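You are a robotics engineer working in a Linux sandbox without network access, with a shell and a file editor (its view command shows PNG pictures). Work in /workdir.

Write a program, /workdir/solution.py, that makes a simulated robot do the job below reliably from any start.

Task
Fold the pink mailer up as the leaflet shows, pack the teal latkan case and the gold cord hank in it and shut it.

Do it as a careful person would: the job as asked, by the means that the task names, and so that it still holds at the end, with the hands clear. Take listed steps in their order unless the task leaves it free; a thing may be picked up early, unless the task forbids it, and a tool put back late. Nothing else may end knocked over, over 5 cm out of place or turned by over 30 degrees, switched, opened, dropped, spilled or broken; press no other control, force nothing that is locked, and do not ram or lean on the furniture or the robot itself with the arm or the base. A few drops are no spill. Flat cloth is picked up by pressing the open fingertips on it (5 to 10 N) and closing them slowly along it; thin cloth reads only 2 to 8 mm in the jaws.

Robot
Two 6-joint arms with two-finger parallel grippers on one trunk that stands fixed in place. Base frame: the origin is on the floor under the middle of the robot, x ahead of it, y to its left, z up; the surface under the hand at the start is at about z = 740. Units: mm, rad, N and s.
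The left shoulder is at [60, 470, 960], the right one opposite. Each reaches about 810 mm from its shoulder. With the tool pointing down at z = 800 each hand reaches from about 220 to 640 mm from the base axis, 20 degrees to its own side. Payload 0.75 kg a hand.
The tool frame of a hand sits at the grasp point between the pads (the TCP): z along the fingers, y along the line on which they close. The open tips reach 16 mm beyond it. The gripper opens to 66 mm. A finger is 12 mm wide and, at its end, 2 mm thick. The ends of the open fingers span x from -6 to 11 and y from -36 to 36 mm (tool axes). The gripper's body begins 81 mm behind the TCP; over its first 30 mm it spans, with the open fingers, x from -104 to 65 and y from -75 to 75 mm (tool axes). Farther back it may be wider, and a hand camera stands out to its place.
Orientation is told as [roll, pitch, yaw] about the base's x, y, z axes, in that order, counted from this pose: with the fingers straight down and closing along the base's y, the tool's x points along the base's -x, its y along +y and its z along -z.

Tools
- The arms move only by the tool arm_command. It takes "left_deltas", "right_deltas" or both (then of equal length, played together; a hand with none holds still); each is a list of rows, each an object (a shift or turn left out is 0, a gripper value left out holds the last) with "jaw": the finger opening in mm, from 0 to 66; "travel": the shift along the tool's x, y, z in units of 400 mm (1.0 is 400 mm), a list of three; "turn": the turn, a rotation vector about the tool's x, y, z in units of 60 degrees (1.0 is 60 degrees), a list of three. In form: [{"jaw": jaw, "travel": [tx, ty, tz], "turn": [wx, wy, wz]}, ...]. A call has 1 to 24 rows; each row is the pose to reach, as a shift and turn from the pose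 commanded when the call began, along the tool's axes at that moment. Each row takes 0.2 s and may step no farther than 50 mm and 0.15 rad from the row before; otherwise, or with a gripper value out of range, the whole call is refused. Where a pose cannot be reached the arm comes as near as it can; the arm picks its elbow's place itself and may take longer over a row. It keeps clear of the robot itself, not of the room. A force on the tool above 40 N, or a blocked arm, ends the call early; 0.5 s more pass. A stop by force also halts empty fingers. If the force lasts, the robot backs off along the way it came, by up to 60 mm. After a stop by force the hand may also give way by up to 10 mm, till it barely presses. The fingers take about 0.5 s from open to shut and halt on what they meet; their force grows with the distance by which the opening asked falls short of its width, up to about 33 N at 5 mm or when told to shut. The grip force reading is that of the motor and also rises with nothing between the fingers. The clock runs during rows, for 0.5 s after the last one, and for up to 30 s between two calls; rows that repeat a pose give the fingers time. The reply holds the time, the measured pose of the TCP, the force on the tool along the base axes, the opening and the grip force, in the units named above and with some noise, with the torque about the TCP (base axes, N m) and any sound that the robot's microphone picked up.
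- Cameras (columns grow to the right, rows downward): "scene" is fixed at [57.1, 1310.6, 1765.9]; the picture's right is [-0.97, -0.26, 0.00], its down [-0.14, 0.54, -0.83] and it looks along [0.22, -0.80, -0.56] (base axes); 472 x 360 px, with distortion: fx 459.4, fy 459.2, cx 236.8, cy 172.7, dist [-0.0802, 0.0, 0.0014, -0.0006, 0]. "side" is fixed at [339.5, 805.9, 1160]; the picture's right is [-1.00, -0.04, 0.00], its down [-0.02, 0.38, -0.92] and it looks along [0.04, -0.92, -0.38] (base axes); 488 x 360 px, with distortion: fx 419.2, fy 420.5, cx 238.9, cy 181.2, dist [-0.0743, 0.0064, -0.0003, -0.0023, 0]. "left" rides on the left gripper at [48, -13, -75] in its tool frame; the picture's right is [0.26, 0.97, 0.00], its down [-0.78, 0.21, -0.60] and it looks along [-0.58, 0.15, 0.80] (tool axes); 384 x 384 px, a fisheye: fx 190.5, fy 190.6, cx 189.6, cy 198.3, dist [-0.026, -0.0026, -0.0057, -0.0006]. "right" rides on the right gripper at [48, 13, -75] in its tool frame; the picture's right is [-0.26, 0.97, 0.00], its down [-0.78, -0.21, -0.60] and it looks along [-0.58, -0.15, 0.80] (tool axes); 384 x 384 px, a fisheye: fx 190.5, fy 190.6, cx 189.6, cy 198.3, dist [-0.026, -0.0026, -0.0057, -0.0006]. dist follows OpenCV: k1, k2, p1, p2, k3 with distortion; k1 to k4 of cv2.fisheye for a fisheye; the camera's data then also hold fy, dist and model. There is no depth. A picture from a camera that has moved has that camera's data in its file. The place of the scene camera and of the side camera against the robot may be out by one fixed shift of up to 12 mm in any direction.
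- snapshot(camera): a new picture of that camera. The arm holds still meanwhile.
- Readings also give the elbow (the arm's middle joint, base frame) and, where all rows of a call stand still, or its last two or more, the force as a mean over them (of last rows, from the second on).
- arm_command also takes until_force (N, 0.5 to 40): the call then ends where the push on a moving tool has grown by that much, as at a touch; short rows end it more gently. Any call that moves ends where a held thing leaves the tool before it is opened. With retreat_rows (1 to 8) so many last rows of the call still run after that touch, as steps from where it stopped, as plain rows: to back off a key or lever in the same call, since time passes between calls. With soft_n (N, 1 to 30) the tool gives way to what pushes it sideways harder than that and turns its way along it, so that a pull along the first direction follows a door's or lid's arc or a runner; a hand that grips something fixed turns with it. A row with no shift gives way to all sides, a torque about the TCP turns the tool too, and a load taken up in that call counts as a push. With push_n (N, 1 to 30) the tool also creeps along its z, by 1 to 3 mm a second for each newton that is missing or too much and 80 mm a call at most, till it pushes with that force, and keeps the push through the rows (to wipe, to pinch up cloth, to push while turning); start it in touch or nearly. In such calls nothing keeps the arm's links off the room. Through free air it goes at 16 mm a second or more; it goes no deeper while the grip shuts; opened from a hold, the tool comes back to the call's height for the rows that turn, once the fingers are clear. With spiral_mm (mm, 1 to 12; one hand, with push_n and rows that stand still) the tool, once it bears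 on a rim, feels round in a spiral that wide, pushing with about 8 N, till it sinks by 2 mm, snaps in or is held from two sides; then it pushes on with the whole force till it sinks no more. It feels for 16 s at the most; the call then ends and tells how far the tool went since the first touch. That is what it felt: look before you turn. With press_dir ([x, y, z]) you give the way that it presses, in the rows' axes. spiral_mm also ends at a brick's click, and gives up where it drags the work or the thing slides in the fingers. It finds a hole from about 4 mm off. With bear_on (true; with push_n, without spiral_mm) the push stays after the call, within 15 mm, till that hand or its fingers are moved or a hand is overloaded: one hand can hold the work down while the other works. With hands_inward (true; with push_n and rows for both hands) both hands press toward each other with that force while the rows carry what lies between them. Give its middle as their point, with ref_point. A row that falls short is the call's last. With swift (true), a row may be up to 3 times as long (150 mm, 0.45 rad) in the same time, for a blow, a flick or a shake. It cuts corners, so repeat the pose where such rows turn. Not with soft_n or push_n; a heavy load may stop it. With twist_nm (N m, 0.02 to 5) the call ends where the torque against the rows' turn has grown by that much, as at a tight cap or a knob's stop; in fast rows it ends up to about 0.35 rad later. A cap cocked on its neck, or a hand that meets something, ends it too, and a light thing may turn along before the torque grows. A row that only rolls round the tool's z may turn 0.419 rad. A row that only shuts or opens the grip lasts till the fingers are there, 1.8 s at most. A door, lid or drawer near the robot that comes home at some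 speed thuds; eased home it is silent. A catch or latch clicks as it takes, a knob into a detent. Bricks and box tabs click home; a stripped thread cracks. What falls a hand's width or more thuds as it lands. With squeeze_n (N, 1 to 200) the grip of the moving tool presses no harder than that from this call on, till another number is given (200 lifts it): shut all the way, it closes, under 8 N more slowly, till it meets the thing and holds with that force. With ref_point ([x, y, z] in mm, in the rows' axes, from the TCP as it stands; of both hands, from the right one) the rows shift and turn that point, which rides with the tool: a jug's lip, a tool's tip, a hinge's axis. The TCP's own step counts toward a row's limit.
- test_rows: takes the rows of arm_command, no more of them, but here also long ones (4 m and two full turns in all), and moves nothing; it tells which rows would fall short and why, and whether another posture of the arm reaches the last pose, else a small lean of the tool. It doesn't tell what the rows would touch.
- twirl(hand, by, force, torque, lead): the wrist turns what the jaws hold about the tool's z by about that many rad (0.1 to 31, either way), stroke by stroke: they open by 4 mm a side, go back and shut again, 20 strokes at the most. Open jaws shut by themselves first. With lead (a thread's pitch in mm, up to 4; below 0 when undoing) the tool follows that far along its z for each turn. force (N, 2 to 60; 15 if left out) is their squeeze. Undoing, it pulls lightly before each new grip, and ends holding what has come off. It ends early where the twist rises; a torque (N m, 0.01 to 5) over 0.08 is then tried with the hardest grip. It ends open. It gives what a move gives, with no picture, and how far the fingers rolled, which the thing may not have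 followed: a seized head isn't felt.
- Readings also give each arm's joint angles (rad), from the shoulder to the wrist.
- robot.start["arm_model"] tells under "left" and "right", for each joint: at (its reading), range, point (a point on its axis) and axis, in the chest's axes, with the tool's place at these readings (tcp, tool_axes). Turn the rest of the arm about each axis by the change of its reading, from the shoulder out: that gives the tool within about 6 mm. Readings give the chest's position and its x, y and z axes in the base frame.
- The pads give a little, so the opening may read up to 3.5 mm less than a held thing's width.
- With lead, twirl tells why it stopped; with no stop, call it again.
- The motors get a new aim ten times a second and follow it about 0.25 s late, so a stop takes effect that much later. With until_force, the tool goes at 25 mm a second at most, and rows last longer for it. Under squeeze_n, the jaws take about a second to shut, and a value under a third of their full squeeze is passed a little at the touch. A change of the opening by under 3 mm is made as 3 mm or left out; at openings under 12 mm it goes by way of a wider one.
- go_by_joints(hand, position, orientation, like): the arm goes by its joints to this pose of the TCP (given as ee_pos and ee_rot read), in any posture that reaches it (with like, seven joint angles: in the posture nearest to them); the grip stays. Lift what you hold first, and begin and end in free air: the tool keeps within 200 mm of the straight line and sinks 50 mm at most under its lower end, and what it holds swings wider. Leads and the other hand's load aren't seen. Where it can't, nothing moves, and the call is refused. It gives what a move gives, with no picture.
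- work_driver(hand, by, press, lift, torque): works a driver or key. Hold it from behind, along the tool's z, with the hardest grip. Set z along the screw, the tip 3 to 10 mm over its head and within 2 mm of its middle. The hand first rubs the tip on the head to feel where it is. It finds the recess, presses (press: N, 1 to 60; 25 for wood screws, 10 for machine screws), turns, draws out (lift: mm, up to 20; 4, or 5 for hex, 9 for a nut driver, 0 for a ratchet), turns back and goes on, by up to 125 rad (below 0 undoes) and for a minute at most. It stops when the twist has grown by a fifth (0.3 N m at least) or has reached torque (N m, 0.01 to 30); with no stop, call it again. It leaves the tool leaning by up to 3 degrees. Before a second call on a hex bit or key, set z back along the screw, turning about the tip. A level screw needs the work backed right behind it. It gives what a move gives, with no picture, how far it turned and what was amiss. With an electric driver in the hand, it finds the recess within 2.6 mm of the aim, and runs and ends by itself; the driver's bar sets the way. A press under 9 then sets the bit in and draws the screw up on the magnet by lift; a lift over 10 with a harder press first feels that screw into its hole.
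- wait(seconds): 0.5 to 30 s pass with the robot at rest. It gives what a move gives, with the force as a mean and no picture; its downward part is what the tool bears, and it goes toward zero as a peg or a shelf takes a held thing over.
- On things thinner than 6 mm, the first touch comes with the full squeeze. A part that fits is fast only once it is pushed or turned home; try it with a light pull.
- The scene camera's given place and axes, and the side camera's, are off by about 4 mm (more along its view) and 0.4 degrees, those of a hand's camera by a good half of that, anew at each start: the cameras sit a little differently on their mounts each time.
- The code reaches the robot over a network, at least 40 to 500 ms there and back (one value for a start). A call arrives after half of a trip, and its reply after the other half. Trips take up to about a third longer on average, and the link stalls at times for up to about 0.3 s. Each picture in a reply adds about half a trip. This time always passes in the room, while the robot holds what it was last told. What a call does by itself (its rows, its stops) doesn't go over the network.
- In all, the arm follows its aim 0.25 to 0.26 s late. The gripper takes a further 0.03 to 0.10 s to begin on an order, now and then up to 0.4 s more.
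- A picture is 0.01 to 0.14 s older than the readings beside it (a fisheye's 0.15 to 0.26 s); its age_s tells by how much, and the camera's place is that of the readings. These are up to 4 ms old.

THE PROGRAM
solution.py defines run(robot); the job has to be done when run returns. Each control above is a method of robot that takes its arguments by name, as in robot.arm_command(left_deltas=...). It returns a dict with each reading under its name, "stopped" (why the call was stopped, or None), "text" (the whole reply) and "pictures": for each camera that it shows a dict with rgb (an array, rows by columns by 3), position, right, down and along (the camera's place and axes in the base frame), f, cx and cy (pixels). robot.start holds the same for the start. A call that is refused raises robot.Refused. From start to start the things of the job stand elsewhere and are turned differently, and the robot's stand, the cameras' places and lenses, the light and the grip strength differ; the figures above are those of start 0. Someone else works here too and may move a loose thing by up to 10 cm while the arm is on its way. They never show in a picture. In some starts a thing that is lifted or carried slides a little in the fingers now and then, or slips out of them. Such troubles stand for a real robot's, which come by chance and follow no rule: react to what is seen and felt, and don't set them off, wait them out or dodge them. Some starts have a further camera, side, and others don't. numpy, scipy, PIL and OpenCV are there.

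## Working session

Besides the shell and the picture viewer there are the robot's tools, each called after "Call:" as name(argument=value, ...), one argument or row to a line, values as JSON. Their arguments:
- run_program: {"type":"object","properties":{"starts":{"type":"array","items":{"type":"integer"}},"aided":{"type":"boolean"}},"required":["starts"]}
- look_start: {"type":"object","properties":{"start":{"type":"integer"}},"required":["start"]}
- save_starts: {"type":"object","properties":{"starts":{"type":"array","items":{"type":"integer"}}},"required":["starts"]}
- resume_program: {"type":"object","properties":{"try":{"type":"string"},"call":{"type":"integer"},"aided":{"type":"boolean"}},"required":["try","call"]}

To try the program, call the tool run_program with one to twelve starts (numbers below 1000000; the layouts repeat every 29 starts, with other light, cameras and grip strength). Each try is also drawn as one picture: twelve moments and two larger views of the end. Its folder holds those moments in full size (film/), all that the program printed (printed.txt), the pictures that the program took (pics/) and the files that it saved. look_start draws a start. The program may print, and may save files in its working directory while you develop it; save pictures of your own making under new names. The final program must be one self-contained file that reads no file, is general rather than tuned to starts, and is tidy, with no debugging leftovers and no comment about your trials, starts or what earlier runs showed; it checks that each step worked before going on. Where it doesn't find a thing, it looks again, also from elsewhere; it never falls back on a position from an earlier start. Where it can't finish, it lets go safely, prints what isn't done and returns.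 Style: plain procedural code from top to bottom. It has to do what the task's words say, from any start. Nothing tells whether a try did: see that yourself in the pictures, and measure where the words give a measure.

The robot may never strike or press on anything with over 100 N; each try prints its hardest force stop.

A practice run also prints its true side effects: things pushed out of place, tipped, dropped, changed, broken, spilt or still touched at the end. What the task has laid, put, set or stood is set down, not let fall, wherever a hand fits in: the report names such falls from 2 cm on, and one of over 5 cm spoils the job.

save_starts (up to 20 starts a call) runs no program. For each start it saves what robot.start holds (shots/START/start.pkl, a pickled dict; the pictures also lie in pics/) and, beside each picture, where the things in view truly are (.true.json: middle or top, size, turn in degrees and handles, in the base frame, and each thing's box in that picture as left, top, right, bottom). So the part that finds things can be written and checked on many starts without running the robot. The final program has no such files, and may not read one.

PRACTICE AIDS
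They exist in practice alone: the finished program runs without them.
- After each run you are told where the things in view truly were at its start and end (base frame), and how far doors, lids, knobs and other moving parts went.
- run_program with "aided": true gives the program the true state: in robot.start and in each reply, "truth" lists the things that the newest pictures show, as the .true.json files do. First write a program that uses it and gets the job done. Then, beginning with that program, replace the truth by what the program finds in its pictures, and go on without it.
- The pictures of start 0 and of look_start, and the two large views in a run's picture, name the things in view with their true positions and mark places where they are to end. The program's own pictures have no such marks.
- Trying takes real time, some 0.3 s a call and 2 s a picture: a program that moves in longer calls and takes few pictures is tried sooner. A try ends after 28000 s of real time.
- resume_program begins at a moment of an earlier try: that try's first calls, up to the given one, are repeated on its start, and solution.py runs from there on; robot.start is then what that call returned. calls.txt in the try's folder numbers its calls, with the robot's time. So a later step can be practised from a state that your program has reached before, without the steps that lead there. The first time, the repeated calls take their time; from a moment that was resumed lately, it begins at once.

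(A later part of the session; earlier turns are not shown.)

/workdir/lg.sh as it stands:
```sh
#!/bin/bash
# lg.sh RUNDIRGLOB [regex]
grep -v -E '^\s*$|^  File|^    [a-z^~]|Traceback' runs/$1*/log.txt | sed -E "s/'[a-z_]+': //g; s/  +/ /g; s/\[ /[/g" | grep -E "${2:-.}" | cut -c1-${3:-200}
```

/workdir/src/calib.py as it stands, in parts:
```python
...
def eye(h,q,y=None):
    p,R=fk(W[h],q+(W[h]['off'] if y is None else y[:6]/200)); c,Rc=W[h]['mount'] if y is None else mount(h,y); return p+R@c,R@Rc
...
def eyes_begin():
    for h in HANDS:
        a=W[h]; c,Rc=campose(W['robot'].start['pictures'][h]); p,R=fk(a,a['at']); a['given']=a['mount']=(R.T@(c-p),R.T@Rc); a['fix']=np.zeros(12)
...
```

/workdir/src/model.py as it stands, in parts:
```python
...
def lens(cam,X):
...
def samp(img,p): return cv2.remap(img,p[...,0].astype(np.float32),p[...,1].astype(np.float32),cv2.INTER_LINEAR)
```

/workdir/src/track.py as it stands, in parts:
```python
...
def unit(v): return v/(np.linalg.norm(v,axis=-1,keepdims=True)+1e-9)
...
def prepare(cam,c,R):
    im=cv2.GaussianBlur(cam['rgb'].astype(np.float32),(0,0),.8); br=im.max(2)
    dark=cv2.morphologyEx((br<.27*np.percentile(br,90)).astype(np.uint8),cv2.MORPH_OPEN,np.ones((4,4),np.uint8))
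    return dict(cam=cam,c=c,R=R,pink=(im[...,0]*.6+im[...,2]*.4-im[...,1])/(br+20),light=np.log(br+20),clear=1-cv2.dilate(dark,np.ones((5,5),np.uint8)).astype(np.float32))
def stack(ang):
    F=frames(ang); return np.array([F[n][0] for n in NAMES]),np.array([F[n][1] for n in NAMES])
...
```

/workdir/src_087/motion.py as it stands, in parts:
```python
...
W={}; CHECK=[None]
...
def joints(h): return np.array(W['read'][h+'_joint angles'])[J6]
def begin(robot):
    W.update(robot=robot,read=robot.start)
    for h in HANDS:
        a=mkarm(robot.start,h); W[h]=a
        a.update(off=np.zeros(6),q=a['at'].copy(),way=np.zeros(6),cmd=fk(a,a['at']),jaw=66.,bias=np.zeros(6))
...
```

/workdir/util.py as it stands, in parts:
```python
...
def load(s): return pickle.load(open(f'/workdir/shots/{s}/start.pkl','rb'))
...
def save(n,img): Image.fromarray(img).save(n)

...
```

```bash
cd /workdir && ./lg.sh 093_start5 'see|#(2|3|4)[0-9][0-9]|STOP|bundle|delta|^\[' 230 | tail -n +1 | sed -E 's/ e\[[^]]*\]//g' | cut -c1-190
```

```text
bundle (np.float64(0.22066643039512712), np.float64(242.0)) [390.4 -70.4 -0.5 742.5]
delta [1.2 2.6 1.4]
[(1.2992951075236003, 441.96270751953125, 303.6034851074219, 98.39992237091064, 45.01737594604492, 103.98513793945312)]
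[(3.1158981959025063, 458.1695251464844, 304.4547119140625, 98.67774963378906, 44.7973518371582, 68.01978302001953)]
[(3.8773390452067056, 466.19073486328125, 304.572509765625, 99.01286888122559, 44.877323150634766, 52.65768051147461)]
[(0.28089822133382164, 430.17962646484375, 301.95208740234375, 98.38097667694092, 45.87711715698242, 122.92017364501953)]
[(0.5601476033528645, 456.3370056152344, -385.0210876464844, 43.121280670166016, 42.793701171875, 74.52578735351562)]
[(0.5594832738240559, 455.4789733886719, -385.97052001953125, 43.85426712036133, 42.11610794067383, 73.3831787109375)]
 see#36 fit 1.01 [-0.3 0.4 -0. ] 
 see#43 fit 1.01 [-1.1 -0.8 0.1] 
 see#50 fit 1.02 [-1.3 -1.8 0.1] 
bundle (np.float64(0.2396053786698218), np.float64(234.0)) [319.7 0.7 -0. 741. ]
bundle (np.float64(0.21677389463152963), np.float64(271.375)) [319.1 0.9 -0. 740.4]
delta [1.1 3.7 0.9]
 see#74 fit 1.01 [0.5 0.2 0.1] 
 see#81 fit 1.02 [-0.1 0.2 -0.2] 
 see#89 fit 0.95 [-0.7 0.3 0.1] bearL*=16-0
 see#99 fit 1.02 [-0.2 -0.1 0.1] bearL*=85+1
 see#107 fit 0.88 [0.2 -0.6 0.4] bearR*=18-2
 see#117 fit 1.01 [0.4 0.1 0.1] bearR*=87+1
 see#124 fit 1.02 [-0.1 -0.3 0.1] 
 see#138 fit 0.99 [-0.2 -0.3 -0.3] back*=45-1
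 see#145 fit 0.97 [-0.4 0.3 0.4] 
 see#159 fit 0.98 [-1.4 2.8 0.1] front*=12-2
 see#172 fit 0.92 [0.3 0.3 0.5] fearL=-11+11 front*=145-55 fearR=-11+11
 see#186 fit 0.95 [-0.1 0.3 0.5] fearL*=88+1 front=86+4 fearR=-11+11
 see#200 fit 0.97 [0.3 0.6 0.5] front=83+7 fearR*=88+2
#200 free: box(386,-8,-2.0) fearR=88 
#202 pulled: l tip[3.2 121.4 2.3] F[6.3 -2.8 8.2] j0.0 r tip[5. -122.5 3. ] F[7.9 1.3 9.2] j0.0 box(368,-2,-0.9) front=87 
 see#207 fit 0.98 [0.7 0. -0.4] 
#209 pulled: l tip[5.2 123.4 2.2] F[7.7 -1.7 9.2] j0.0 r tip[4.1 -122.4 2.6] F[6.5 1.3 10.1] j0.0 box(362,-1,-0.9) 
 see#214 fit 0.97 [0.8 -0.4 0.2] 
#216 lifted: l tip[6. 194. 53.5] F[-3. 7. 4.3] j30.3 r tip[6.8 -180.9 55.9] F[-2.9 -9.1 6.2] j30.8 box(364,-2,-1.0) innerL=46 innerR=47 topL=13 topR=10 
 see#220 fit 0.57 [0.4 0.8 0.4] innerL*=17+1 innerR*=17-0
#220 free: box(364,-2,-1.0) innerL=17 innerR=17 topL=1 topR=1 
#222 centred: l tip[5.7 162.6 2.1] F[-2.3 11. 4. ] j22.6 r tip[5.4 -162.8 1.9] F[-2.4 -10.2 4.1] j22.6 box(366,-2,-1.0) fearR=87 innerL=56 innerR=57 outerL=4 outerR=3 topL=16 topR=16 
 see#225 fit 0.47 [-0.6 1. 0.6] front=87+4 outerL=4-4
 see#225 fit 0.48 [-0.6 1.1 0.6] front=87+4 outerL=4-4
 near at #227 of 24 rows: {'l fing-fearL': (-2, 20), 'r fing-fearR': (-3, 20)}
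STOPPED stopped in row 24 (left hand): the held thing left the tool; the comma
#228 pushed: l tip[6.9 152.1 6.9] F[-1.7 19.5 17.6] j10.9 r tip[7.3 -152.3 8.8] F[-0.3 -20.3 22.1] j12.0 box(366,-2,0.0) bearR=85 fearL=90 fearR=91 innerL=2 innerR=8 outerL=0 outerR=0 topL=1
#229 dwell: l tip[6.6 152.2 6.4] F[-1.3 19.5 19.3] j10.9 r tip[7.3 -152.3 8.7] F[-2.2 -22.4 25. ] j11.7 box(366,-2,0.0) innerL=1 innerR=5 topL=126 topR=123 
 near at #230 of 10 rows: {'l fing-fearL': (-3, 0), 'r fing-fearR': (-3, 0)}
 see#235 fit 0.99 [-0.2 1.3 0.3] topL*=69+0 innerR=17-11 topR*=71+11
#235 open: box(365,-1,-1.0) bearL=86 bearR=86 fearL=88 fearR=88 innerL=3 innerR=17 topL=69 topR=71 
#237 hold: r tip[9.1 -32.5 2.8] F[-0.5 -1.1 24.7] j0.0 box(365,-0,-0.6) back=41 
#239 gripped: l tip[-31.7 161.6 40.1] F[-4.4 6.1 7.2] j2.1 r tip[9.2 -32.4 3.1] F[0.2 -1.6 20.9] j0.0 box(365,-0,-0.6) innerL=-2 topL=82 
#240 raised: l tip[-33.5 87.6 97.4] F[-0.3 7.6 -0.1] j1.9 r tip[9.4 -32. 3.6] F[-1. -2.9 23.8] j0.0 box(364,0,-0.2) innerL=-7 outerL=79 topL=44 
 see#248 fit 0.97 [0.6 1.3 -0.4] outerL*=41+2 topL=70-7 innerL=-3+9 innerR=17-11 topR=71+11
#252 gripped: r tip[63.5 -94. 31.4] F[-1.9 -2.2 0.9] j1.9 box(366,-0,-0.6) bearR=78 innerL=-3 outerL=41 topL=70 
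#253 raised: r tip[36.1 -94.4 28.5] F[5. 3.6 9.7] j1.9 l tip[0.2 146.8 175.7] F[1.3 -1. -0.8] j66.0 box(369,1,-4.0) z743 tilt1 back=90 bearR=75 fearR=87 outerR=1 
 see#256 fit 0.75 [0.3 1.6 -0.4] bearR=75+9 outerL=41+4 topL=70-8 innerL=-3+9 innerR=17-11 topR=71+11 back*=90+0
#257 trim: r tip[37.6 -93.5 27.6] F[0.9 -1.9 14.7] j1.9 box(368,1,-4.0) z742 tilt1 bearR=78 
 see#260 fit 0.79 [1.3 1.2 -0.5] bearR=79+6 outerL=41+4 topL=70-8 innerL=-3+9 innerR=17-11 topR=71+12 back*=90+1
 near at #261 of 1 rows: {'r eye-wingR': (2, 0)}
#261 trim: r tip[37.6 -93.2 26.9] F[1.5 0.6 11.9] j1.9 box(368,1,-4.0) z743 tilt1 back=89 
 see#264 fit 0.74 [1.6 1.5 -0.8] bearR=79+5 outerL=41+5 topL=70-8 innerL=-3+9 innerR=17-11 topR=71+11 back*=89+1
#265 straddle: l tip[-27.7 137.1 31.6] F[-1.6 2.6 1.2] j60.0 box(368,0,-5.0) z743 tilt1 bearL=87 bearR=79 innerL=4 outerL=64 topL=87 
#266 upright: l tip[-27.8 97.5 45.1] F[-2.6 4.5 2.3] j60.1 box(368,0,-4.0) z743 tilt1 bearL=89 outerL=82 topL=71 
#267 over: l tip[-29.8 95.8 32.4] F[-3.2 3.3 2.6] j63.1 box(367,0,-4.0) fearL=89 innerL=19 topL=89 
#268 hooked: l tip[-29.4 92.9 33.1] F[4.1 -7. -1.1] j27.4 box(368,0,-5.0) innerL=45 outerL=89 topL=98 
 near at #269 of 8 rows: {'l d405-wingL': (1, 0)}
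#269 deep: l tip[-20.4 94.3 27.3] F[-4.1 6.5 3.2] j33.1 box(370,0,-6.0) bearR=78 fearL=90 innerL=53 
#271 toggle: l tip[-19.3 91.5 26.7] F[1.5 -3.8 1.8] j20.6 box(371,-2,-5.0) bearL=90 bearR=79 fearL=89 innerL=78 topL=87 
#272 toggle: l tip[-18.9 91.6 26.7] F[0. -4.2 4.6] j16.9 box(371,-2,-5.0) fearL=90 innerL=94 outerL=90 topL=75 
#273 toggle: l tip[-18.7 89.8 26.5] F[1.1 -6. 2.2] j8.8 box(371,-3,-5.0) innerL=110 topL=70 
#276 stroke: l tip[-21.8 94.4 24.5] F[-4.4 7.3 4.8] j8.8 box(369,2,-6.0) z743 tilt1 bearR=78 front=88 innerL=99 topL=81 [275: heard: click, click]
#278 holding: l tip[-23.5 95.5 20.2] F[1.7 -6.4 6.4] j8.5 box(368,3,-6.0) bearR=77 innerL=97 topL=84 
#280 left: box(368,3,-6.0) z744 tilt2 bearR=83 innerL=96 innerR=16 outerR=0 topL=85 topR=65 
 see#286 fit 0.86 [1.4 3.6 0.7] innerR=16-10 topR=65+16
#286 parked: l tip[-23.5 91.7 20.9] F[-0.7 -2.2 10. ] j8.4 box(368,4,-6.0) z744 tilt2 back=90 
#288 gripped: r tip[-35.5 -160.6 37.3] F[-0.6 -1.6 1.5] j1.9 l tip[-23.7 87.9 21. ] F[-0.8 -2.4 10.1] j8.4 box(368,5,-6.0) z744 tilt2 innerR=17 outerR=-2 topR=70 
#289 raised: r tip[-35.1 -86.6 97.9] F[-1.6 -9.3 0.4] j1.9 l tip[-23.1 88.9 20.9] F[-0.9 -0.4 12. ] j8.4 box(368,6,-6.0) z744 tilt2 bearR=89 fearR=89 innerL=95 innerR=0 outerR=82 topL=86 top
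 see#295 fit 0.97 [1. 2.7 0.2] bearR=89-5 topR=57+24 outerR*=82-36
#296 straddle: r tip[-28.4 -136. 31.7] F[-2.6 -3.7 2.8] j60.0 box(369,7,-6.0) z743 tilt1 fearR=88 innerL=94 innerR=16 outerR=67 topL=87 topR=80 
#297 upright: r tip[-28.9 -97.6 44.1] F[-2. -5.5 1.6] j60.1 box(369,7,-6.0) z743 tilt1 fearR=89 outerR=83 topR=68 
 near at #298 of 6 rows: {'r q4': (0.23, 2), 'r d405-wingR': (0, 5)}
#298 over: r tip[-30.4 -96.9 32. ] F[-2.5 -3.3 0.3] j63.1 box(369,8,-6.0) innerR=20 outerR=85 topR=88 
 near at #299 of 8 rows: {'r d405-wingR': (-1, 7)}
#299 hooked: r tip[-30. -95.5 30.8] F[2.5 5.4 -0.1] j28.9 box(369,8,-6.0) bearR=90 fearR=90 innerL=93 innerR=47 outerR=90 topR=99 
 near at #300 of 8 rows: {'r d405-wingR': (2, 0)}
#300 deep: r tip[-21.7 -94.4 27.1] F[-5.2 -8.3 3.9] j33.1 box(372,9,-4.2) innerR=53 
#302 toggle: r tip[-19.8 -91.8 26.8] F[0.1 1.2 4.5] j21.0 box(373,11,-4.0) innerR=81 topR=84 
#303 toggle: r tip[-19.8 -91.6 25.7] F[0.5 0.4 3.9] j9.2 box(373,11,-4.0) innerR=109 topL=88 topR=71 
#306 stroke: r tip[-22.9 -93.3 29. ] F[-4.3 -13.7 12.1] j8.5 box(370,8,-5.0) z745 tilt2 innerL=92 innerR=97 topR=84 [305: heard: click, click]
#307 open: l tip[-21.2 97.3 24.3] F[2.1 -4.1 -1.8] j29.5 r tip[-20.7 -97.1 23.1] F[3.3 4.5 -1.4] j29.5 box(367,9,-5.0) front=89 innerR=94 topR=85 
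 see#312 fit 0.94 [3.3 0.8 -0.1] topL=88-4
#312 up: box(367,9,-5.0) 
[(2.807501792907715, 455.6784973144531, 307.48004150390625, 98.21970176696777, 44.4433708190918, 74.77767944335938)]
[(3.854445203145345, 466.2098693847656, 308.0677795410156, 99.21598434448242, 44.92574691772461, 53.03485107421875)]
[(4.00106569925944, 468.5705871582031, 307.83441162109375, 99.01378345489502, 45.0236701965332, 49.93923568725586)]
[(0.2248161951700846, 432.4766845703125, 304.8415222167969, 97.51859378814697, 46.46750259399414, 123.0578384399414)]
[(2.76939328511556, 456.1947937011719, 307.258056640625, 97.26171588897705, 44.83171081542969, 74.89261627197266)]
[(3.816864458719889, 465.9097900390625, 307.8682556152344, 98.4157133102417, 44.746665954589844, 54.08493423461914)]
[(4.789439137776693, 476.15716552734375, 309.2399597167969, 12.506121635437012, 37.444068908691406, 46.80443572998047)]
[(3.9213891983032227, 467.0079345703125, 308.7315979003906, 98.61569118499756, 44.72221755981445, 52.035186767578125)]
[(3.8844074885050452, 467.76025390625, 308.0359191894531, 98.67161464691162, 45.12640380859375, 52.10117721557617)]
[(4.562943458557129, 390.0241394042969, 299.5196228027344, 7.616044044494629, 40.57804870605469, 46.11104965209961)]
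[(0.39216041564941406, 433.2619934082031, 305.4849853515625, 97.74612617492676, 44.80206298828125, 122.48668670654297)]
[(1.0682820002237956, 440.5096130371094, 305.85443115234375, 97.75695705413818, 45.55966567993164, 107.70158386230469)]
#350 gripped: l tip[44. 297.1 4.6] F[-0.2 0.3 4.8] j44.9 box(367,9,-5.0) 
 near at #351 of 35 rows: {'hands fing': (0, 34)}
#352 above: l tip[-18.9 1. 129.4] F[-3.4 5.6 -0.5] j44.9 box(367,9,-5.0) 
 near at #353 of 11 rows: {'hands fing': (-1, 0)}
#353 down: l tip[20.6 1.5 20.7] F[-4.2 5.7 1. ] j44.9 box(367,9,-5.0) z745 tilt3 
 near at #355 of 28 rows: {'hands fing': (-1, 8)}
#356 packed: box(370,8,-4.0) 
 see#360 fit 0.96 [3.7 0.7 -0.5] topL=88-4
[(0.6163914998372396, 456.8681640625, -384.1595458984375, 42.59259796142578, 41.7972412109375, 73.98989868164062)]
[(0.5624422709147135, 456.75335693359375, -383.9127502441406, 43.13180923461914, 42.90895080566406, 74.76376342773438)]
#368 gripped: r tip[103.8 -390.6 0.7] F[1.1 -0.9 7.1] j45.3 box(370,8,-4.0) 
 near at #369 of 41 rows: {'hands fing': (2, 40)}
#370 above: r tip[-21.4 -1.8 146.2] F[-2.7 -6.2 -1.1] j45.3 box(370,8,-4.0) 
 near at #371 of 11 rows: {'hands fing': (0, 0)}
#371 down: r tip[20.7 0.2 37. ] F[-3.3 -5. 0.9] j45.3 box(370,8,-4.2) z745 tilt3 
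 near at #373 of 28 rows: {'hands fing': (0, 8)}
#374 packed: box(370,8,-4.0) 
 see#378 fit 0.98 [2.3 0.8 -0.4] topL=88-4
#381 front held: r tip[-59.1 -20.1 41.4] F[1.6 3.7 15.3] j1.9 box(371,9,-4.0) front=90 
 see#384 fit 0.97 [-0.4 -1.7 0.2] 
#387 gripped: l tip[55.7 120.8 134.3] F[2.6 -0.6 7.6] j1.9 box(371,9,-4.0) front=89 lid=1 wingL=1 
#388 twist: l tip[25.8 105.9 133.6] F[2.4 -6.2 -0.8] j1.9 r tip[-57.6 -18. 41.4] F[0.7 3.5 14.4] j1.9 box(371,9,-4.0) back=89 wingL=53 
#389 twist: l tip[15.3 81.3 136.8] F[-3.4 0.2 -1.5] j1.9 r tip[-58.5 -17.6 41.4] F[0. 2.9 14.9] j1.9 box(370,9,-4.0) z743 tilt1 front=90 lid=-1 wingL=92 
#390 over: l tip[40. 46.7 132.9] F[-4.4 4.6 0.5] j40.2 r tip[-57.6 -18. 41.4] F[1. 2.6 14.4] j1.9 box(370,9,-4.0) back=88 front=89 lid=-5 wingL=154 
#391 dwell: box(370,9,-4.0) wingL=156 
#392 wing: box(370,9,-3.4) back=89 lid=-2 
 see#398 fit 0.98 [2.7 -0.4 0.5] innerL=92+4 wingL*=93+0
#401 front held: l tip[-57.6 19.1 41. ] F[2. -4.9 15.5] j1.9 box(374,8,-3.0) wingL=93 
 see#404 fit 0.98 [3.6 2.3 -1.4] innerL=92+4
#407 gripped: r tip[55.3 -121.7 131.7] F[1.3 2.6 2.2] j1.9 box(374,9,-3.0) lid=0 wingR=1 
#408 twist: r tip[24. -106.4 132. ] F[-1. 3.6 -2.4] j1.9 l tip[-63.6 16.8 40.9] F[1.7 -2.7 14.3] j1.9 box(373,9,-3.0) front=88 lid=1 wingR=53 
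#409 twist: r tip[13.2 -81.9 135.2] F[-4.6 -1.1 -1.5] j2.1 l tip[-63.6 16.8 40.9] F[2.3 -3.7 15.5] j1.9 box(373,8,-4.0) z743 tilt2 front=90 lid=-1 wingR=92 
#410 over: r tip[39.8 -48.2 133.3] F[-4.7 -6. 0.3] j39.9 l tip[-63.6 16.8 40.9] F[1.3 -4.9 14.3] j1.9 box(373,8,-4.0) back=88 front=88 lid=-5 wingR=155 
#411 dwell: box(373,9,-4.0) wingR=157 
#412 wing: box(373,9,-3.8) back=89 
 see#418 fit 0.95 [0.5 0.7 0.4] wingR*=94+1 innerL=92+4 wingL=89+4
#422 gripped: l tip[54.8 37. 172.4] F[1.6 -1.5 17.1] j2.1 box(373,9,-4.0) lid=1 wingL=89 wingR=94 
 near at #423 of 16 rows: {'l fing-tuck': (-5, 0)}
#423 bent: l tip[51.9 36.5 172.8] F[-0.1 -1.4 12.8] j2.2 box(374,9,-4.0) z748 tilt6 front=89 lid=12 tuck=74 
 see#428 fit 1.00 [-0.2 -0.5 -0. ] tuck*=42-2 innerL=92+4 wingL=89+5
#428 free: box(372,11,-5.0) lid=0 tuck=42 
#429 swept: l tip[15. 35.3 171.8] F[4.5 -3. 7. ] j62.1 box(372,11,-5.0) back=90 lid=8 tuck=89 
 near at #430 of 10 rows: {'l fing-tuck': (-5, 6)}
#430 vee: l tip[56.5 34.8 143.9] F[4.7 -4.6 2.1] j33.1 box(373,11,-5.0) lid=2 tuck=134 
 near at #431 of 9 rows: {'l fing-tuck': (-8, 8)}
#431 lid: l tip[27.5 38.6 131.8] F[3.4 -3.4 2.2] j33.1 box(360,13,-5.0) back=91 lid=12 tuck=145 
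 near at #432 of 10 rows: {'l fing-tuck': (-8, 0)}
#432 lid: l tip[-4. 36.7 121.8] F[0.5 0.2 4.5] j33.4 box(350,12,-6.0) lid=34 tuck=148 
 see#435 fit 1.04 [0.7 -0.7 -0.1] lid*=34-3 innerL=92+4 outerR=90+4 wingL=89+6
 near at #436 of 20 rows: {'l fing-lid': (-8, 12)}
#436 lid: l tip[-9.8 37.6 84.6] F[0.2 -1.6 4.5] j33.8 box(345,12,-5.0) lid=70 tuck=142 
 near at #437 of 8 rows: {'l fing-tuck': (-7, 4), 'l fing-lid': (-6, 6)}
#437 opened: l tip[-7.6 35. 85.2] F[-2.8 2.9 3.5] j58.0 box(342,12,-5.0) lid=69 tuck=104 
 near at #438 of 14 rows: {'l fing-lid': (-8, 4)}
#438 press: l tip[-14.6 35.6 63. ] F[2.4 -3.1 17.8] j58.3 box(340,13,-4.0) lid=91 tuck=89 
 near at #439 of 5 rows: {'l fing-tuck': (-6, 0), 'l fing-lid': (-7, 4)}
 near at #440 of 11 rows: {'l fing-lid': (-1, 0)}
 see#444 fit 1.00 [0.8 -0.4 -0.5] lid*=91-3 innerL=92+4 wingL=89+6
#445 end: box(341,12,-4.0) 
```

```bash
cd /workdir && cat shots.py; python3 shots.py 093_start21 | head -30; python3 shots.py 093_start10 | head -30
```

```text
import sys,glob,pickle
from util import *
run=glob.glob(f'/workdir/runs/{sys.argv[1]}*')[0]; fs=sorted(glob.glob(run+'/shots/*.pkl'),key=lambda f:int(os.path.basename(f)[:-4]))
if len(sys.argv)<3: print(' '.join(os.path.basename(f)[:-4]+':'+(lambda d:d['name'][0]+':'+d.get('tag','').split('/')[0])(pickle.load(open(f,'rb'))) for f in fs)); sys.exit()
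k=float(sys.argv[3]) if len(sys.argv)>3 else 1; ims=[]
for n in sys.argv[2].split(','):
    d=pickle.load(open(f'{run}/shots/{n}.pkl','rb')); im=up(d['cam']['rgb'],k); cv2.putText(im,n+d['name'][0],(3,14),0,.5,(255,255,0),1); ims.append(im)
n=min(len(ims),int(1600/(384*k))); ims+=[ims[0]*0]*(-len(ims)%n)
save('/workdir/v/m.png',np.vstack([np.hstack(ims[i:i+n]) for i in range(0,len(ims),n)]))
5:l:opening 6:r:opening 9:l:opening 10:r:opening 13:l:opening 14:r:opening 17:l:find_item 20:l:find_item 23:l:find_item 26:l:find_item 29:l:find_item 32:l:find_item 35:l:find_item 38:l:find_item 41:l:find_item 44:l:find_item 47:l:find_item
5:l:opening 6:r:opening 9:l:opening 10:r:opening 13:l:opening 14:r:opening 17:l:find_item 20:l:find_item 23:l:find_item 26:l:find_item 29:l:find_item 32:l:find_item 35:l:find_item 38:l:find_item 41:l:find_item 44:l:find_item
```

```bash
cd /workdir && python3 shots.py 093_start21 17,20,23,32 1 && cp v/m.png v/m1.png && python3 shots.py 093_start10 17,20,29,32 1 && python3 -c "
from PIL import Image
a=Image.open('v/m1.png');b=Image.open('v/m.png');c=Image.new('RGB',(a.width,a.height*2));c.paste(a,(0,0));c.paste(b,(0,a.height));c.save('v/m.png')"
```

```text
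(no output)
```

View /workdir/v/m.png

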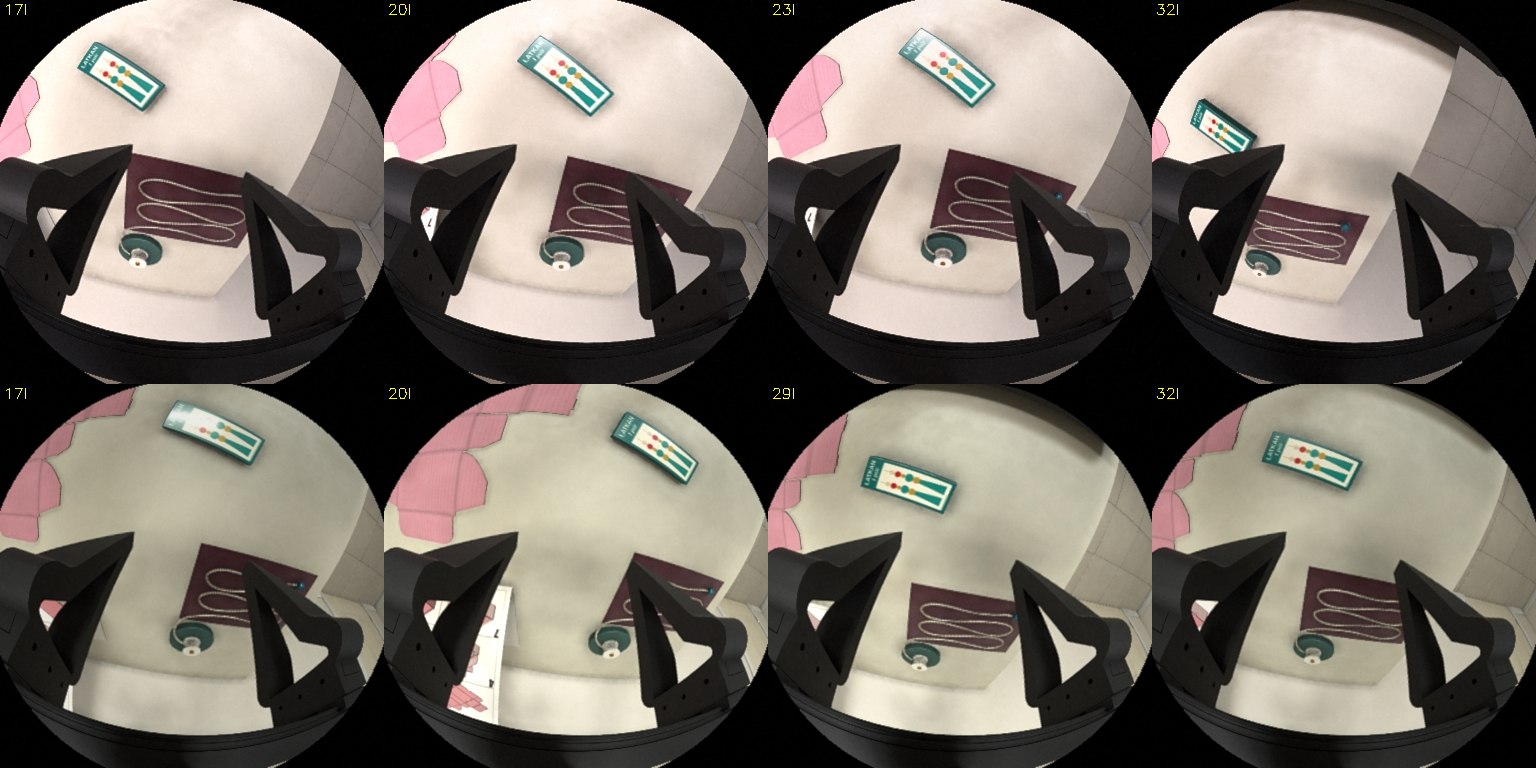

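```bash
cd /workdir && cat > src/items.py <<'E'
from calib import *
CASE=dict(name='teal latkan case',length=125,height=18,shown=125,side=1,strong=(1,2),weak=0,level=.1)
HANK=dict(name='gold cord hank',length=100,height=15,shown=74,side=-1,strong=(0,1),weak=2,level=.25)
def top_view(v,z):
    x,y=np.meshgrid(np.arange(120,640.),np.arange(-600,600.)); X=(np.stack([x,y,0*x+z],-1)-v['c'])@v['R']; p=lens(v['cam'],X)
    return samp(v['cam']['rgb'],p).astype(np.float32),(samp(v['clear'],p)>.5)&(unit(X)[...,2]>.5)
def blobs(v,item,z):
    im,clear=top_view(v,z+.6*item['height']); bare=clear&(im.min(2)>.72*im.max(2))
    if bare.sum()<2000: return []
    im=im/np.median(im[bare],axis=0); tint=(im[...,item['strong']].min(2)-im[...,item['weak']])/(im.max(2)+.25)
    mask=cv2.morphologyEx((tint>item['level']).astype(np.uint8),cv2.MORPH_OPEN,np.ones((2,2),np.uint8))
    mask=cv2.morphologyEx(mask,cv2.MORPH_CLOSE,cv2.getStructuringElement(cv2.MORPH_ELLIPSE,(15,15))); out=[]
    for c in cv2.findContours(mask,cv2.RETR_EXTERNAL,cv2.CHAIN_APPROX_NONE)[0]:
        if len(c)<60: continue
        (x,y),(a,b),t=cv2.minAreaRect(c)
        if a>b: a,b,t=b,a,t+90
        out.append((abs(a-48)/12+abs(b-item['shown'])/20,x+119.5,y-600.5,t+90,a,b))
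    return sorted(out)
E
cat > ti.py <<'E'
import sys,glob,pickle,time; sys.path.insert(0,'src')
from dev import *
from items import *
for f in sorted(sum([glob.glob(f'runs/{r}*/shots/*.pkl') for r in sys.argv[1].split(',')],[]),key=lambda f:(f.split('/')[1],int(f.split('/')[-1][:-4]))):
    d=pickle.load(open(f,'rb'))
    if not any(k in d.get('tag','') for k in ('find_item','grab')): continue
    W.update({k:v for k,v in d['W'].items()}); h=d['name']; it=CASE if h=='left' else HANK; t0=time.time()
    b=blobs(prepare(d['cam'],*eye(h,d['q'])),it,d['box'][3]); t=d['truth'].get(it['name'])
    print(f.split('/')[1][9:],f.split('/')[-1][:-4],h[0],np.array(b[0]) if b else None,t and (np.round(t['centre'][:2]),round(t['yaw'])),round(b[1][0],1) if len(b)>1 else '',sep=' ')
print(time.time()-t0)
E
python3 ti.py 093
```

```text
10 17 l [  0.2 328.1 324.6 260.5  48.8 127.2] (array([337., 325.]), 169) 
10 20 l [  0.3 327.2 324.6 260.5  49.6 128.6] (array([337., 325.]), 169) 
10 23 l [  0.1 329.3 325.8 260.7  48.1 127.5] (array([337., 325.]), 169) 
10 26 l [  2.  353.3 341.3 101.8  39.1 100.3] (array([337., 325.]), 169) 
10 29 l [  0.3 330.7 325.9 260.5  49.3 128.1] (array([337., 325.]), 169) 
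10 32 l [  0.2 330.5 325.4 260.9  47.7 127.6] (array([337., 325.]), 169) 
10 35 l [  0.2 328.  326.6 260.7  48.3 128.4] (array([337., 325.]), 169) 
10 38 l [  0.3 327.6 327.2 260.7  48.4 129.6] (array([337., 325.]), 169) 
10 41 l [  0.2 328.4 326.8 260.7  48.2 128.3] (array([337., 325.]), 169) 
10 44 l [  0.2 327.3 326.3 260.8  48.3 128.3] (array([337., 325.]), 169) 
18 17 l [  0.2 391.4 344.7 116.6  48.3 128.4] (array([396., 345.]), 25) 
18 20 l [  0.2 391.2 344.9 116.3  48.5 128. ] (array([396., 345.]), 25) 
18 23 r [   0.9  410.8 -281.8  115.2   38.8   70.4] (array([ 410., -287.]), -156) 
18 26 r [   1.1  411.3 -281.6  115.    37.6   68.9] (array([ 410., -287.]), -156) 
18 29 r [   1.6  408.6 -275.7  116.6   40.2   55.9] (array([ 410., -287.]), -156) 
18 36 r [   1.2  414.  -317.   180.    37.    69. ] (array([ 412., -320.]), -91) 
21 17 l [  0.2 391.3 215.1 243.4  48.3 128.8] (array([387., 219.]), 153) 
21 20 l [  0.2 390.  215.1 243.9  48.1 128.5] (array([387., 219.]), 153) 
21 23 l [  0.2 389.9 214.8 243.4  47.9 127.9] (array([387., 219.]), 153) 
21 26 l [  0.1 390.2 214.9 243.7  47.9 127.6] (array([387., 219.]), 153) 
21 29 l [  1.7 403.2 233.9 243.4  48.3  90.8] (array([387., 219.]), 153) 
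21 32 l [  0.8 393.  217.5 243.8  55.  129.4] (array([387., 219.]), 153) 
21 35 l [  0.2 388.7 215.9 243.4  48.3 127.9] (array([387., 219.]), 153) 
21 38 l [  0.2 390.1 214.7 243.7  48.  128.1] (array([387., 219.]), 153) 
21 41 l [  0.4 389.6 217.9 244.   50.6 128.2] (array([387., 219.]), 153) 
21 44 l [  0.1 389.1 216.1 244.   48.  128. ] (array([387., 219.]), 153) 
21 47 l [  0.2 389.4 215.1 243.8  48.  128.1] (array([387., 219.]), 153) 
5 17 l [  0.2 432.5 302.7 188.4  48.7 128.4] (array([433., 301.]), -83) 
5 20 l [  0.2 430.7 300.9 188.5  48.4 128.1] (array([433., 301.]), -83) 
5 23 l [  0.2 430.8 300.3 188.1  48.2 128.1] (array([433., 301.]), -83) 
5 26 l [  0.4 429.8 302.7 188.1  49.8 129.1] (array([433., 301.]), -83) 7.3
5 29 r [   0.5  456.5 -384.7  134.    41.7   73.8] (array([ 448., -388.]), 42) 
5 32 r [   0.6  456.3 -385.7  133.4   41.5   73.1] (array([ 448., -388.]), 42) 
5 315 l [  0.2 431.9 304.7 187.7  48.4 127.6] (array([433., 301.]), -83) 
5 318 l [  0.2 430.9 304.  187.8  48.1 127.9] (array([433., 301.]), -83) 
5 321 l [  0.2 431.9 303.4 187.9  48.4 128.1] (array([433., 301.]), -83) 
5 324 l [  0.4 432.3 305.2 188.1  50.3 129. ] (array([433., 301.]), -83) 7.4
5 327 l [  0.2 432.3 304.3 187.9  48.4 127.9] (array([433., 301.]), -83) 
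5 330 l [  0.2 431.4 303.8 187.6  48.2 128.1] (array([433., 301.]), -83) 
5 333 l [  0.4 432.7 303.8 187.6  50.3 128.3] (array([433., 301.]), -83) 
5 336 l [  0.1 431.5 304.5 187.9  48.1 127.4] (array([433., 301.]), -83) 
5 339 l [  0.2 432.  303.9 187.8  48.3 128.1] (array([433., 301.]), -83) 
5 342 l [  3.7 392.2 299.7  98.4  48.3  52.1] (array([433., 301.]), -83) 4.6
5 345 l [  0.2 432.9 306.  187.7  48.5 128.9] (array([433., 301.]), -83) 
5 348 l [  0.2 432.2 305.3 187.6  48.3 128.5] (array([433., 301.]), -83) 7.2
5 363 r [   1.2  458.1 -383.6  131.7   36.7   68.4] (array([ 448., -388.]), 42) 
5 366 r [   0.8  457.6 -382.9  132.    39.9   71. ] (array([ 448., -388.]), 42) 
0.1372981071472168
```

```bash
cd /workdir && sed -i 's/y-600.5,t+90,a,b/y-600.5,t,a,b/; s/weak=2,level=.25/weak=2,level=.15/; s/shown=125/shown=128/' src/items.py && python3 ti.py 093 | grep ' r ' ; cat > ti2.py <<'E'
import sys,glob,pickle,time; sys.path.insert(0,'src')
from dev import *
from items import *
import json
for s in range(29):
    st=pickle.load(open(f'shots/{s}/start.pkl','rb')); 
    class R: start=st
    begin(R); eyes_begin(); o=f'{s}'
    T={}
    for f in glob.glob(f'shots/{s}/**/*.true.json',recursive=True):
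        j=json.load(open(f)); T.update({t['name']:t for t in (j['things'] if isinstance(j,dict) else j)})
    for h,it in (('left',CASE),('right',HANK)):
        b=blobs(prepare(st['pictures'][h],*eye(h,joints(h))),it,741.4); t=T.get(it['name'])
        o+=f" | {np.array(b[0])[[0,4,5]] if b else None} d{np.hypot(*(np.array(b[0][1:3])-t['centre'][:2])) if b and t else -1:.0f} {round(b[1][0],1) if len(b)>1 else ''}"
    print(o)
E
python3 ti2.py; python3 shots.py 093_start18 23,29,36 1.3
```

```text
18 23 r [   0.5  411.4 -282.3   25.5   43.1   75.4] (array([ 410., -287.]), -156) 
18 26 r [   0.5  411.7 -282.9   25.2   42.8   75. ] (array([ 410., -287.]), -156) 
18 29 r [   0.4  412.  -283.6   25.1   43.8   75.8] (array([ 410., -287.]), -156) 
18 36 r [   0.5  414.5 -316.5   90.    42.    74. ] (array([ 412., -320.]), -91) 
5 29 r [   0.4  456.9 -385.2   43.8   45.2   78.1] (array([ 448., -388.]), 42) 
5 32 r [   0.4  456.2 -385.9   43.5   44.7   77.2] (array([ 448., -388.]), 42) 
5 363 r [   0.5  457.3 -383.7   42.6   43.1   75.1] (array([ 448., -388.]), 42) 
5 366 r [   0.5  457.4 -383.6   42.6   43.6   76.5] (array([ 448., -388.]), 42) 
0 | [ 3.8 51.8 57.4] d37 7.6 | [ 1.5 38.6 88.9] d50 
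1 | [ 4.1 54.1 55.2] d14  | [ 0.5 42.8 71.8] d44 
2 | [ 3.8 47.1 54. ] d42 5.5 | [ 0.4 44.  75. ] d7 
3 | [  0.3  51.  126.2] d10  | [ 0.2 45.2 74.3] d31 
4 | [  0.1  48.7 126.8] d23  | [ 0.3 45.  73.8] d27 
5 | [  1.4  52.2 107.5] d33  | [ 0.4 44.9 76.8] d13 
6 | [  1.6  54.9 108.2] d31  | [ 0.3 45.3 75.3] d7 
7 | [  0.6  51.9 123.3] d42  | [ 0.3 44.6 73.4] d12 
8 | [  0.3  50.9 129.5] d24  | [ 0.1 46.8 74.5] d9 
9 | [  0.1  47.6 127.1] d18  | [ 0.4 43.1 73.7] d6 
10 | [  0.2  47.7 125.4] d27  | [ 0.5 45.8 79.4] d5 
11 | [  0.   48.1 127.9] d11  | [ 0.3 45.  75.6] d8 
12 | [  0.5  53.4 129.3] d10  | [ 0.6 44.6 80.8] d26 
13 | [  0.2  49.4 125.8] d30  | [ 0.6 45.1 80.4] d2 
14 | [  1.1  54.7 139.2] d15  | [ 0.3 45.8 77.1] d18 
15 | [  0.5  50.2 134.8] d5  | [ 0.4 45.3 77.5] d6 
16 | [  0.3  48.8 133.2] d18  | [ 0.4 45.1 76.9] d16 
17 | [  0.4  51.4 125.9] d30  | [ 0.2 45.7 74.4] d15 
18 | [  0.4  51.  124.5] d16  | [ 1.4 31.9 74.4] d26 
19 | [  0.2  48.5 124.9] d3  | [ 0.3 45.5 75.4] d11 
20 | [  0.1  47.7 126.9] d27 7.8 | [ 0.4 42.7 73.9] d17 
21 | [ 4.6 22.8 77.5] d32 7.6 | [ 0.4 43.9 74.5] d9 
22 | [  0.5  53.6 128.8] d6  | [ 0.3 45.2 75.1] d13 
23 | [  0.4  52.9 127.5] d13  | [ 3.6 22.  45. ] d48 
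24 | [  0.2  49.2 130.7] d13  | [ 0.2 47.  76. ] d11 
25 | [  0.5  52.7 131.1] d9  | [ 0.2 50.1 74.5] d20 
26 | [  0.3  51.  127.8] d29 6.2 | [ 0.4 44.5 75.9] d15 
27 | [  1.9  54.9 101.7] d10  | [ 0.5 47.7 83.2] d15 
28 | [  1.1  56.7 121.4] d22  | [ 0.4 44.9 76.6] d12 
```

View /workdir/v/m.png

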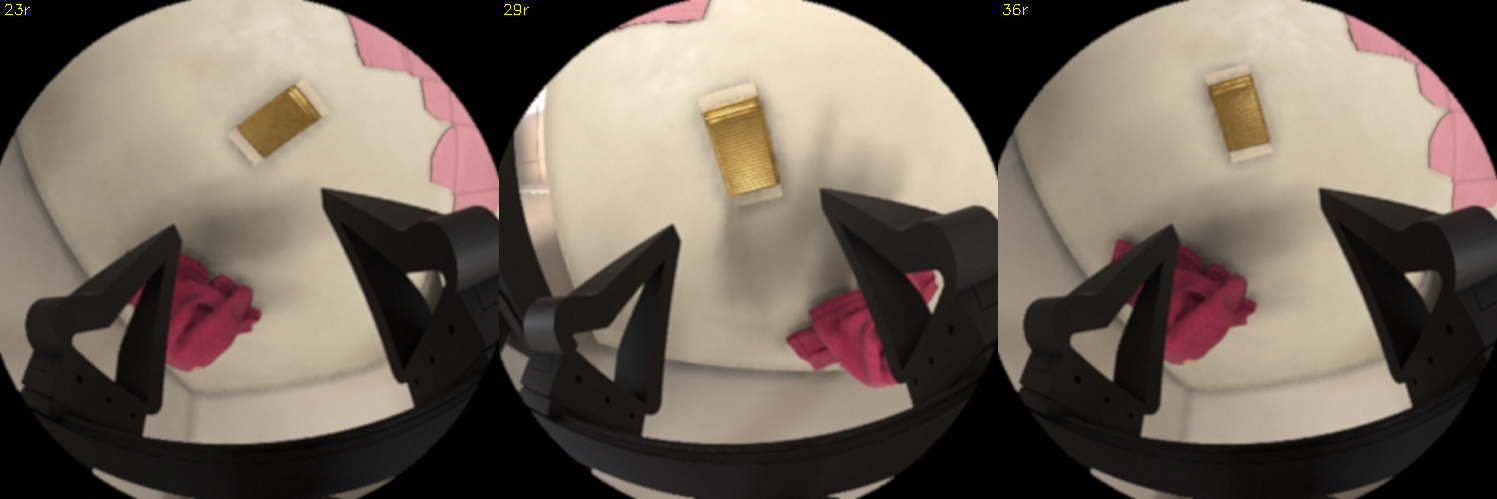

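```bash
cd /workdir && sed -i 's/shown=74/shown=75/; s/abs(a-48)/abs(a-47)/' src/items.py; cat tt.py; python3 shots.py 093_start18 | tr ' ' '\n' | tail -22 | tr '\n' ' '; python3 tt.py 093_start18 181,182,209,210
```

```text
import sys,glob,pickle,os,time; sys.path.insert(0,'src')
from dev import *
from track import *
from util import save,up
def groups(run):
    fs=sorted(glob.glob(glob.glob(f'runs/{run}*')[0]+'/shots/*.pkl'),key=lambda f:int(os.path.basename(f)[:-4])); D=[(int(os.path.basename(f)[:-4]),pickle.load(open(f,'rb'))) for f in fs]
    return [(n,[d,e]) for (n,d),(m,e) in zip(D,D[1:]) if m==n+1 and d['name']=='left' and e['name']=='right']
def mkviews(G):
    V=[]
    for d in G: W.update({h:d['W'][h] for h in HANDS}); V.append(prepare(d['cam'],*eye(d['name'],d['q'])))
    return V
def draw(V,b,ang,k=2):
    ims=[]
    for v in V:
        im=up(v['cam']['rgb'],k); X,w,I,o=edges(v,b,*stack(ang))
        if len(X):
            for q,oo in zip(pixels(v,b,X,w)[0],o): cv2.circle(im,tuple(np.round((q+.5)*k-.5).astype(int).tolist()),1,(0,0,255) if oo else (0,255,0),-1)
        ims.append(im[:int(300*k)])
    return np.hstack(ims)
if __name__=='__main__':
    rng=np.random.default_rng(0); want=sys.argv[2].split(',') if len(sys.argv)>2 else None; ims=[]; prev={}
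    for n,G in groups(sys.argv[1]):
        tr={h:G[1]['ang'].get(h,0.) for h in HINGES}; ch=[h for h in HINGES if abs(tr[h]-prev.get(h,tr[h]))>8]; prev=tr
        if want and str(n) not in want: continue
        V=mkviews(G); bt=np.r_[G[1]['tbox']+G[1]['W']['delta'],G[1]['box'][3]]; t=time.time()
        b,a,fit=track(V,bt+np.r_[rng.uniform(-12,12,2),rng.uniform(-.08,.08),0],{h:tr[h]+rng.normal()*2*(abs(tr[h])>6) for h in HINGES},{h:tr[h]+rng.normal()*6 for h in ch})
        print(n,G[0].get('tag','')[:10],((b-bt)[:3]*[1,1,57.3]),f'fit {fit:.2f} {time.time()-t:.1f}s',' '.join(f"{h}{'*'*(h in ch)}={tr[h]:.0f}{a[h]-tr[h]:+.0f}" for h in HINGES if abs(a[h]-tr[h])>2.5 or h in ch))
        if want: ims.append(draw(V,b,a))
    if ims: save('v/m.png',np.vstack(ims))
126:l:back_ear 127:r:back_ear 133:l:place 134:r:place 147:l:back_set 148:r:back_set 154:l:place 155:r:place 168:l:front_lift 169:r:front_lift 181:l:front_wall 182:r:front_wall 195:l:front_ear 196:r:front_ear 209:l:front_ear 210:r:front_ear 216:l:place 217:r:place 223:l:place 224:r:place 229:l:lift_edge 230:r:lift_edge 181 front_wall [ 1.5  1.4 -0.2] fit 0.99 0.3s front*=144-55 fearL*=-9+10 fearR*=-9+12
209 front_ear/ [ 1.6  0.8 -0.1] fit 1.08 0.1s fearR*=88+3
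```

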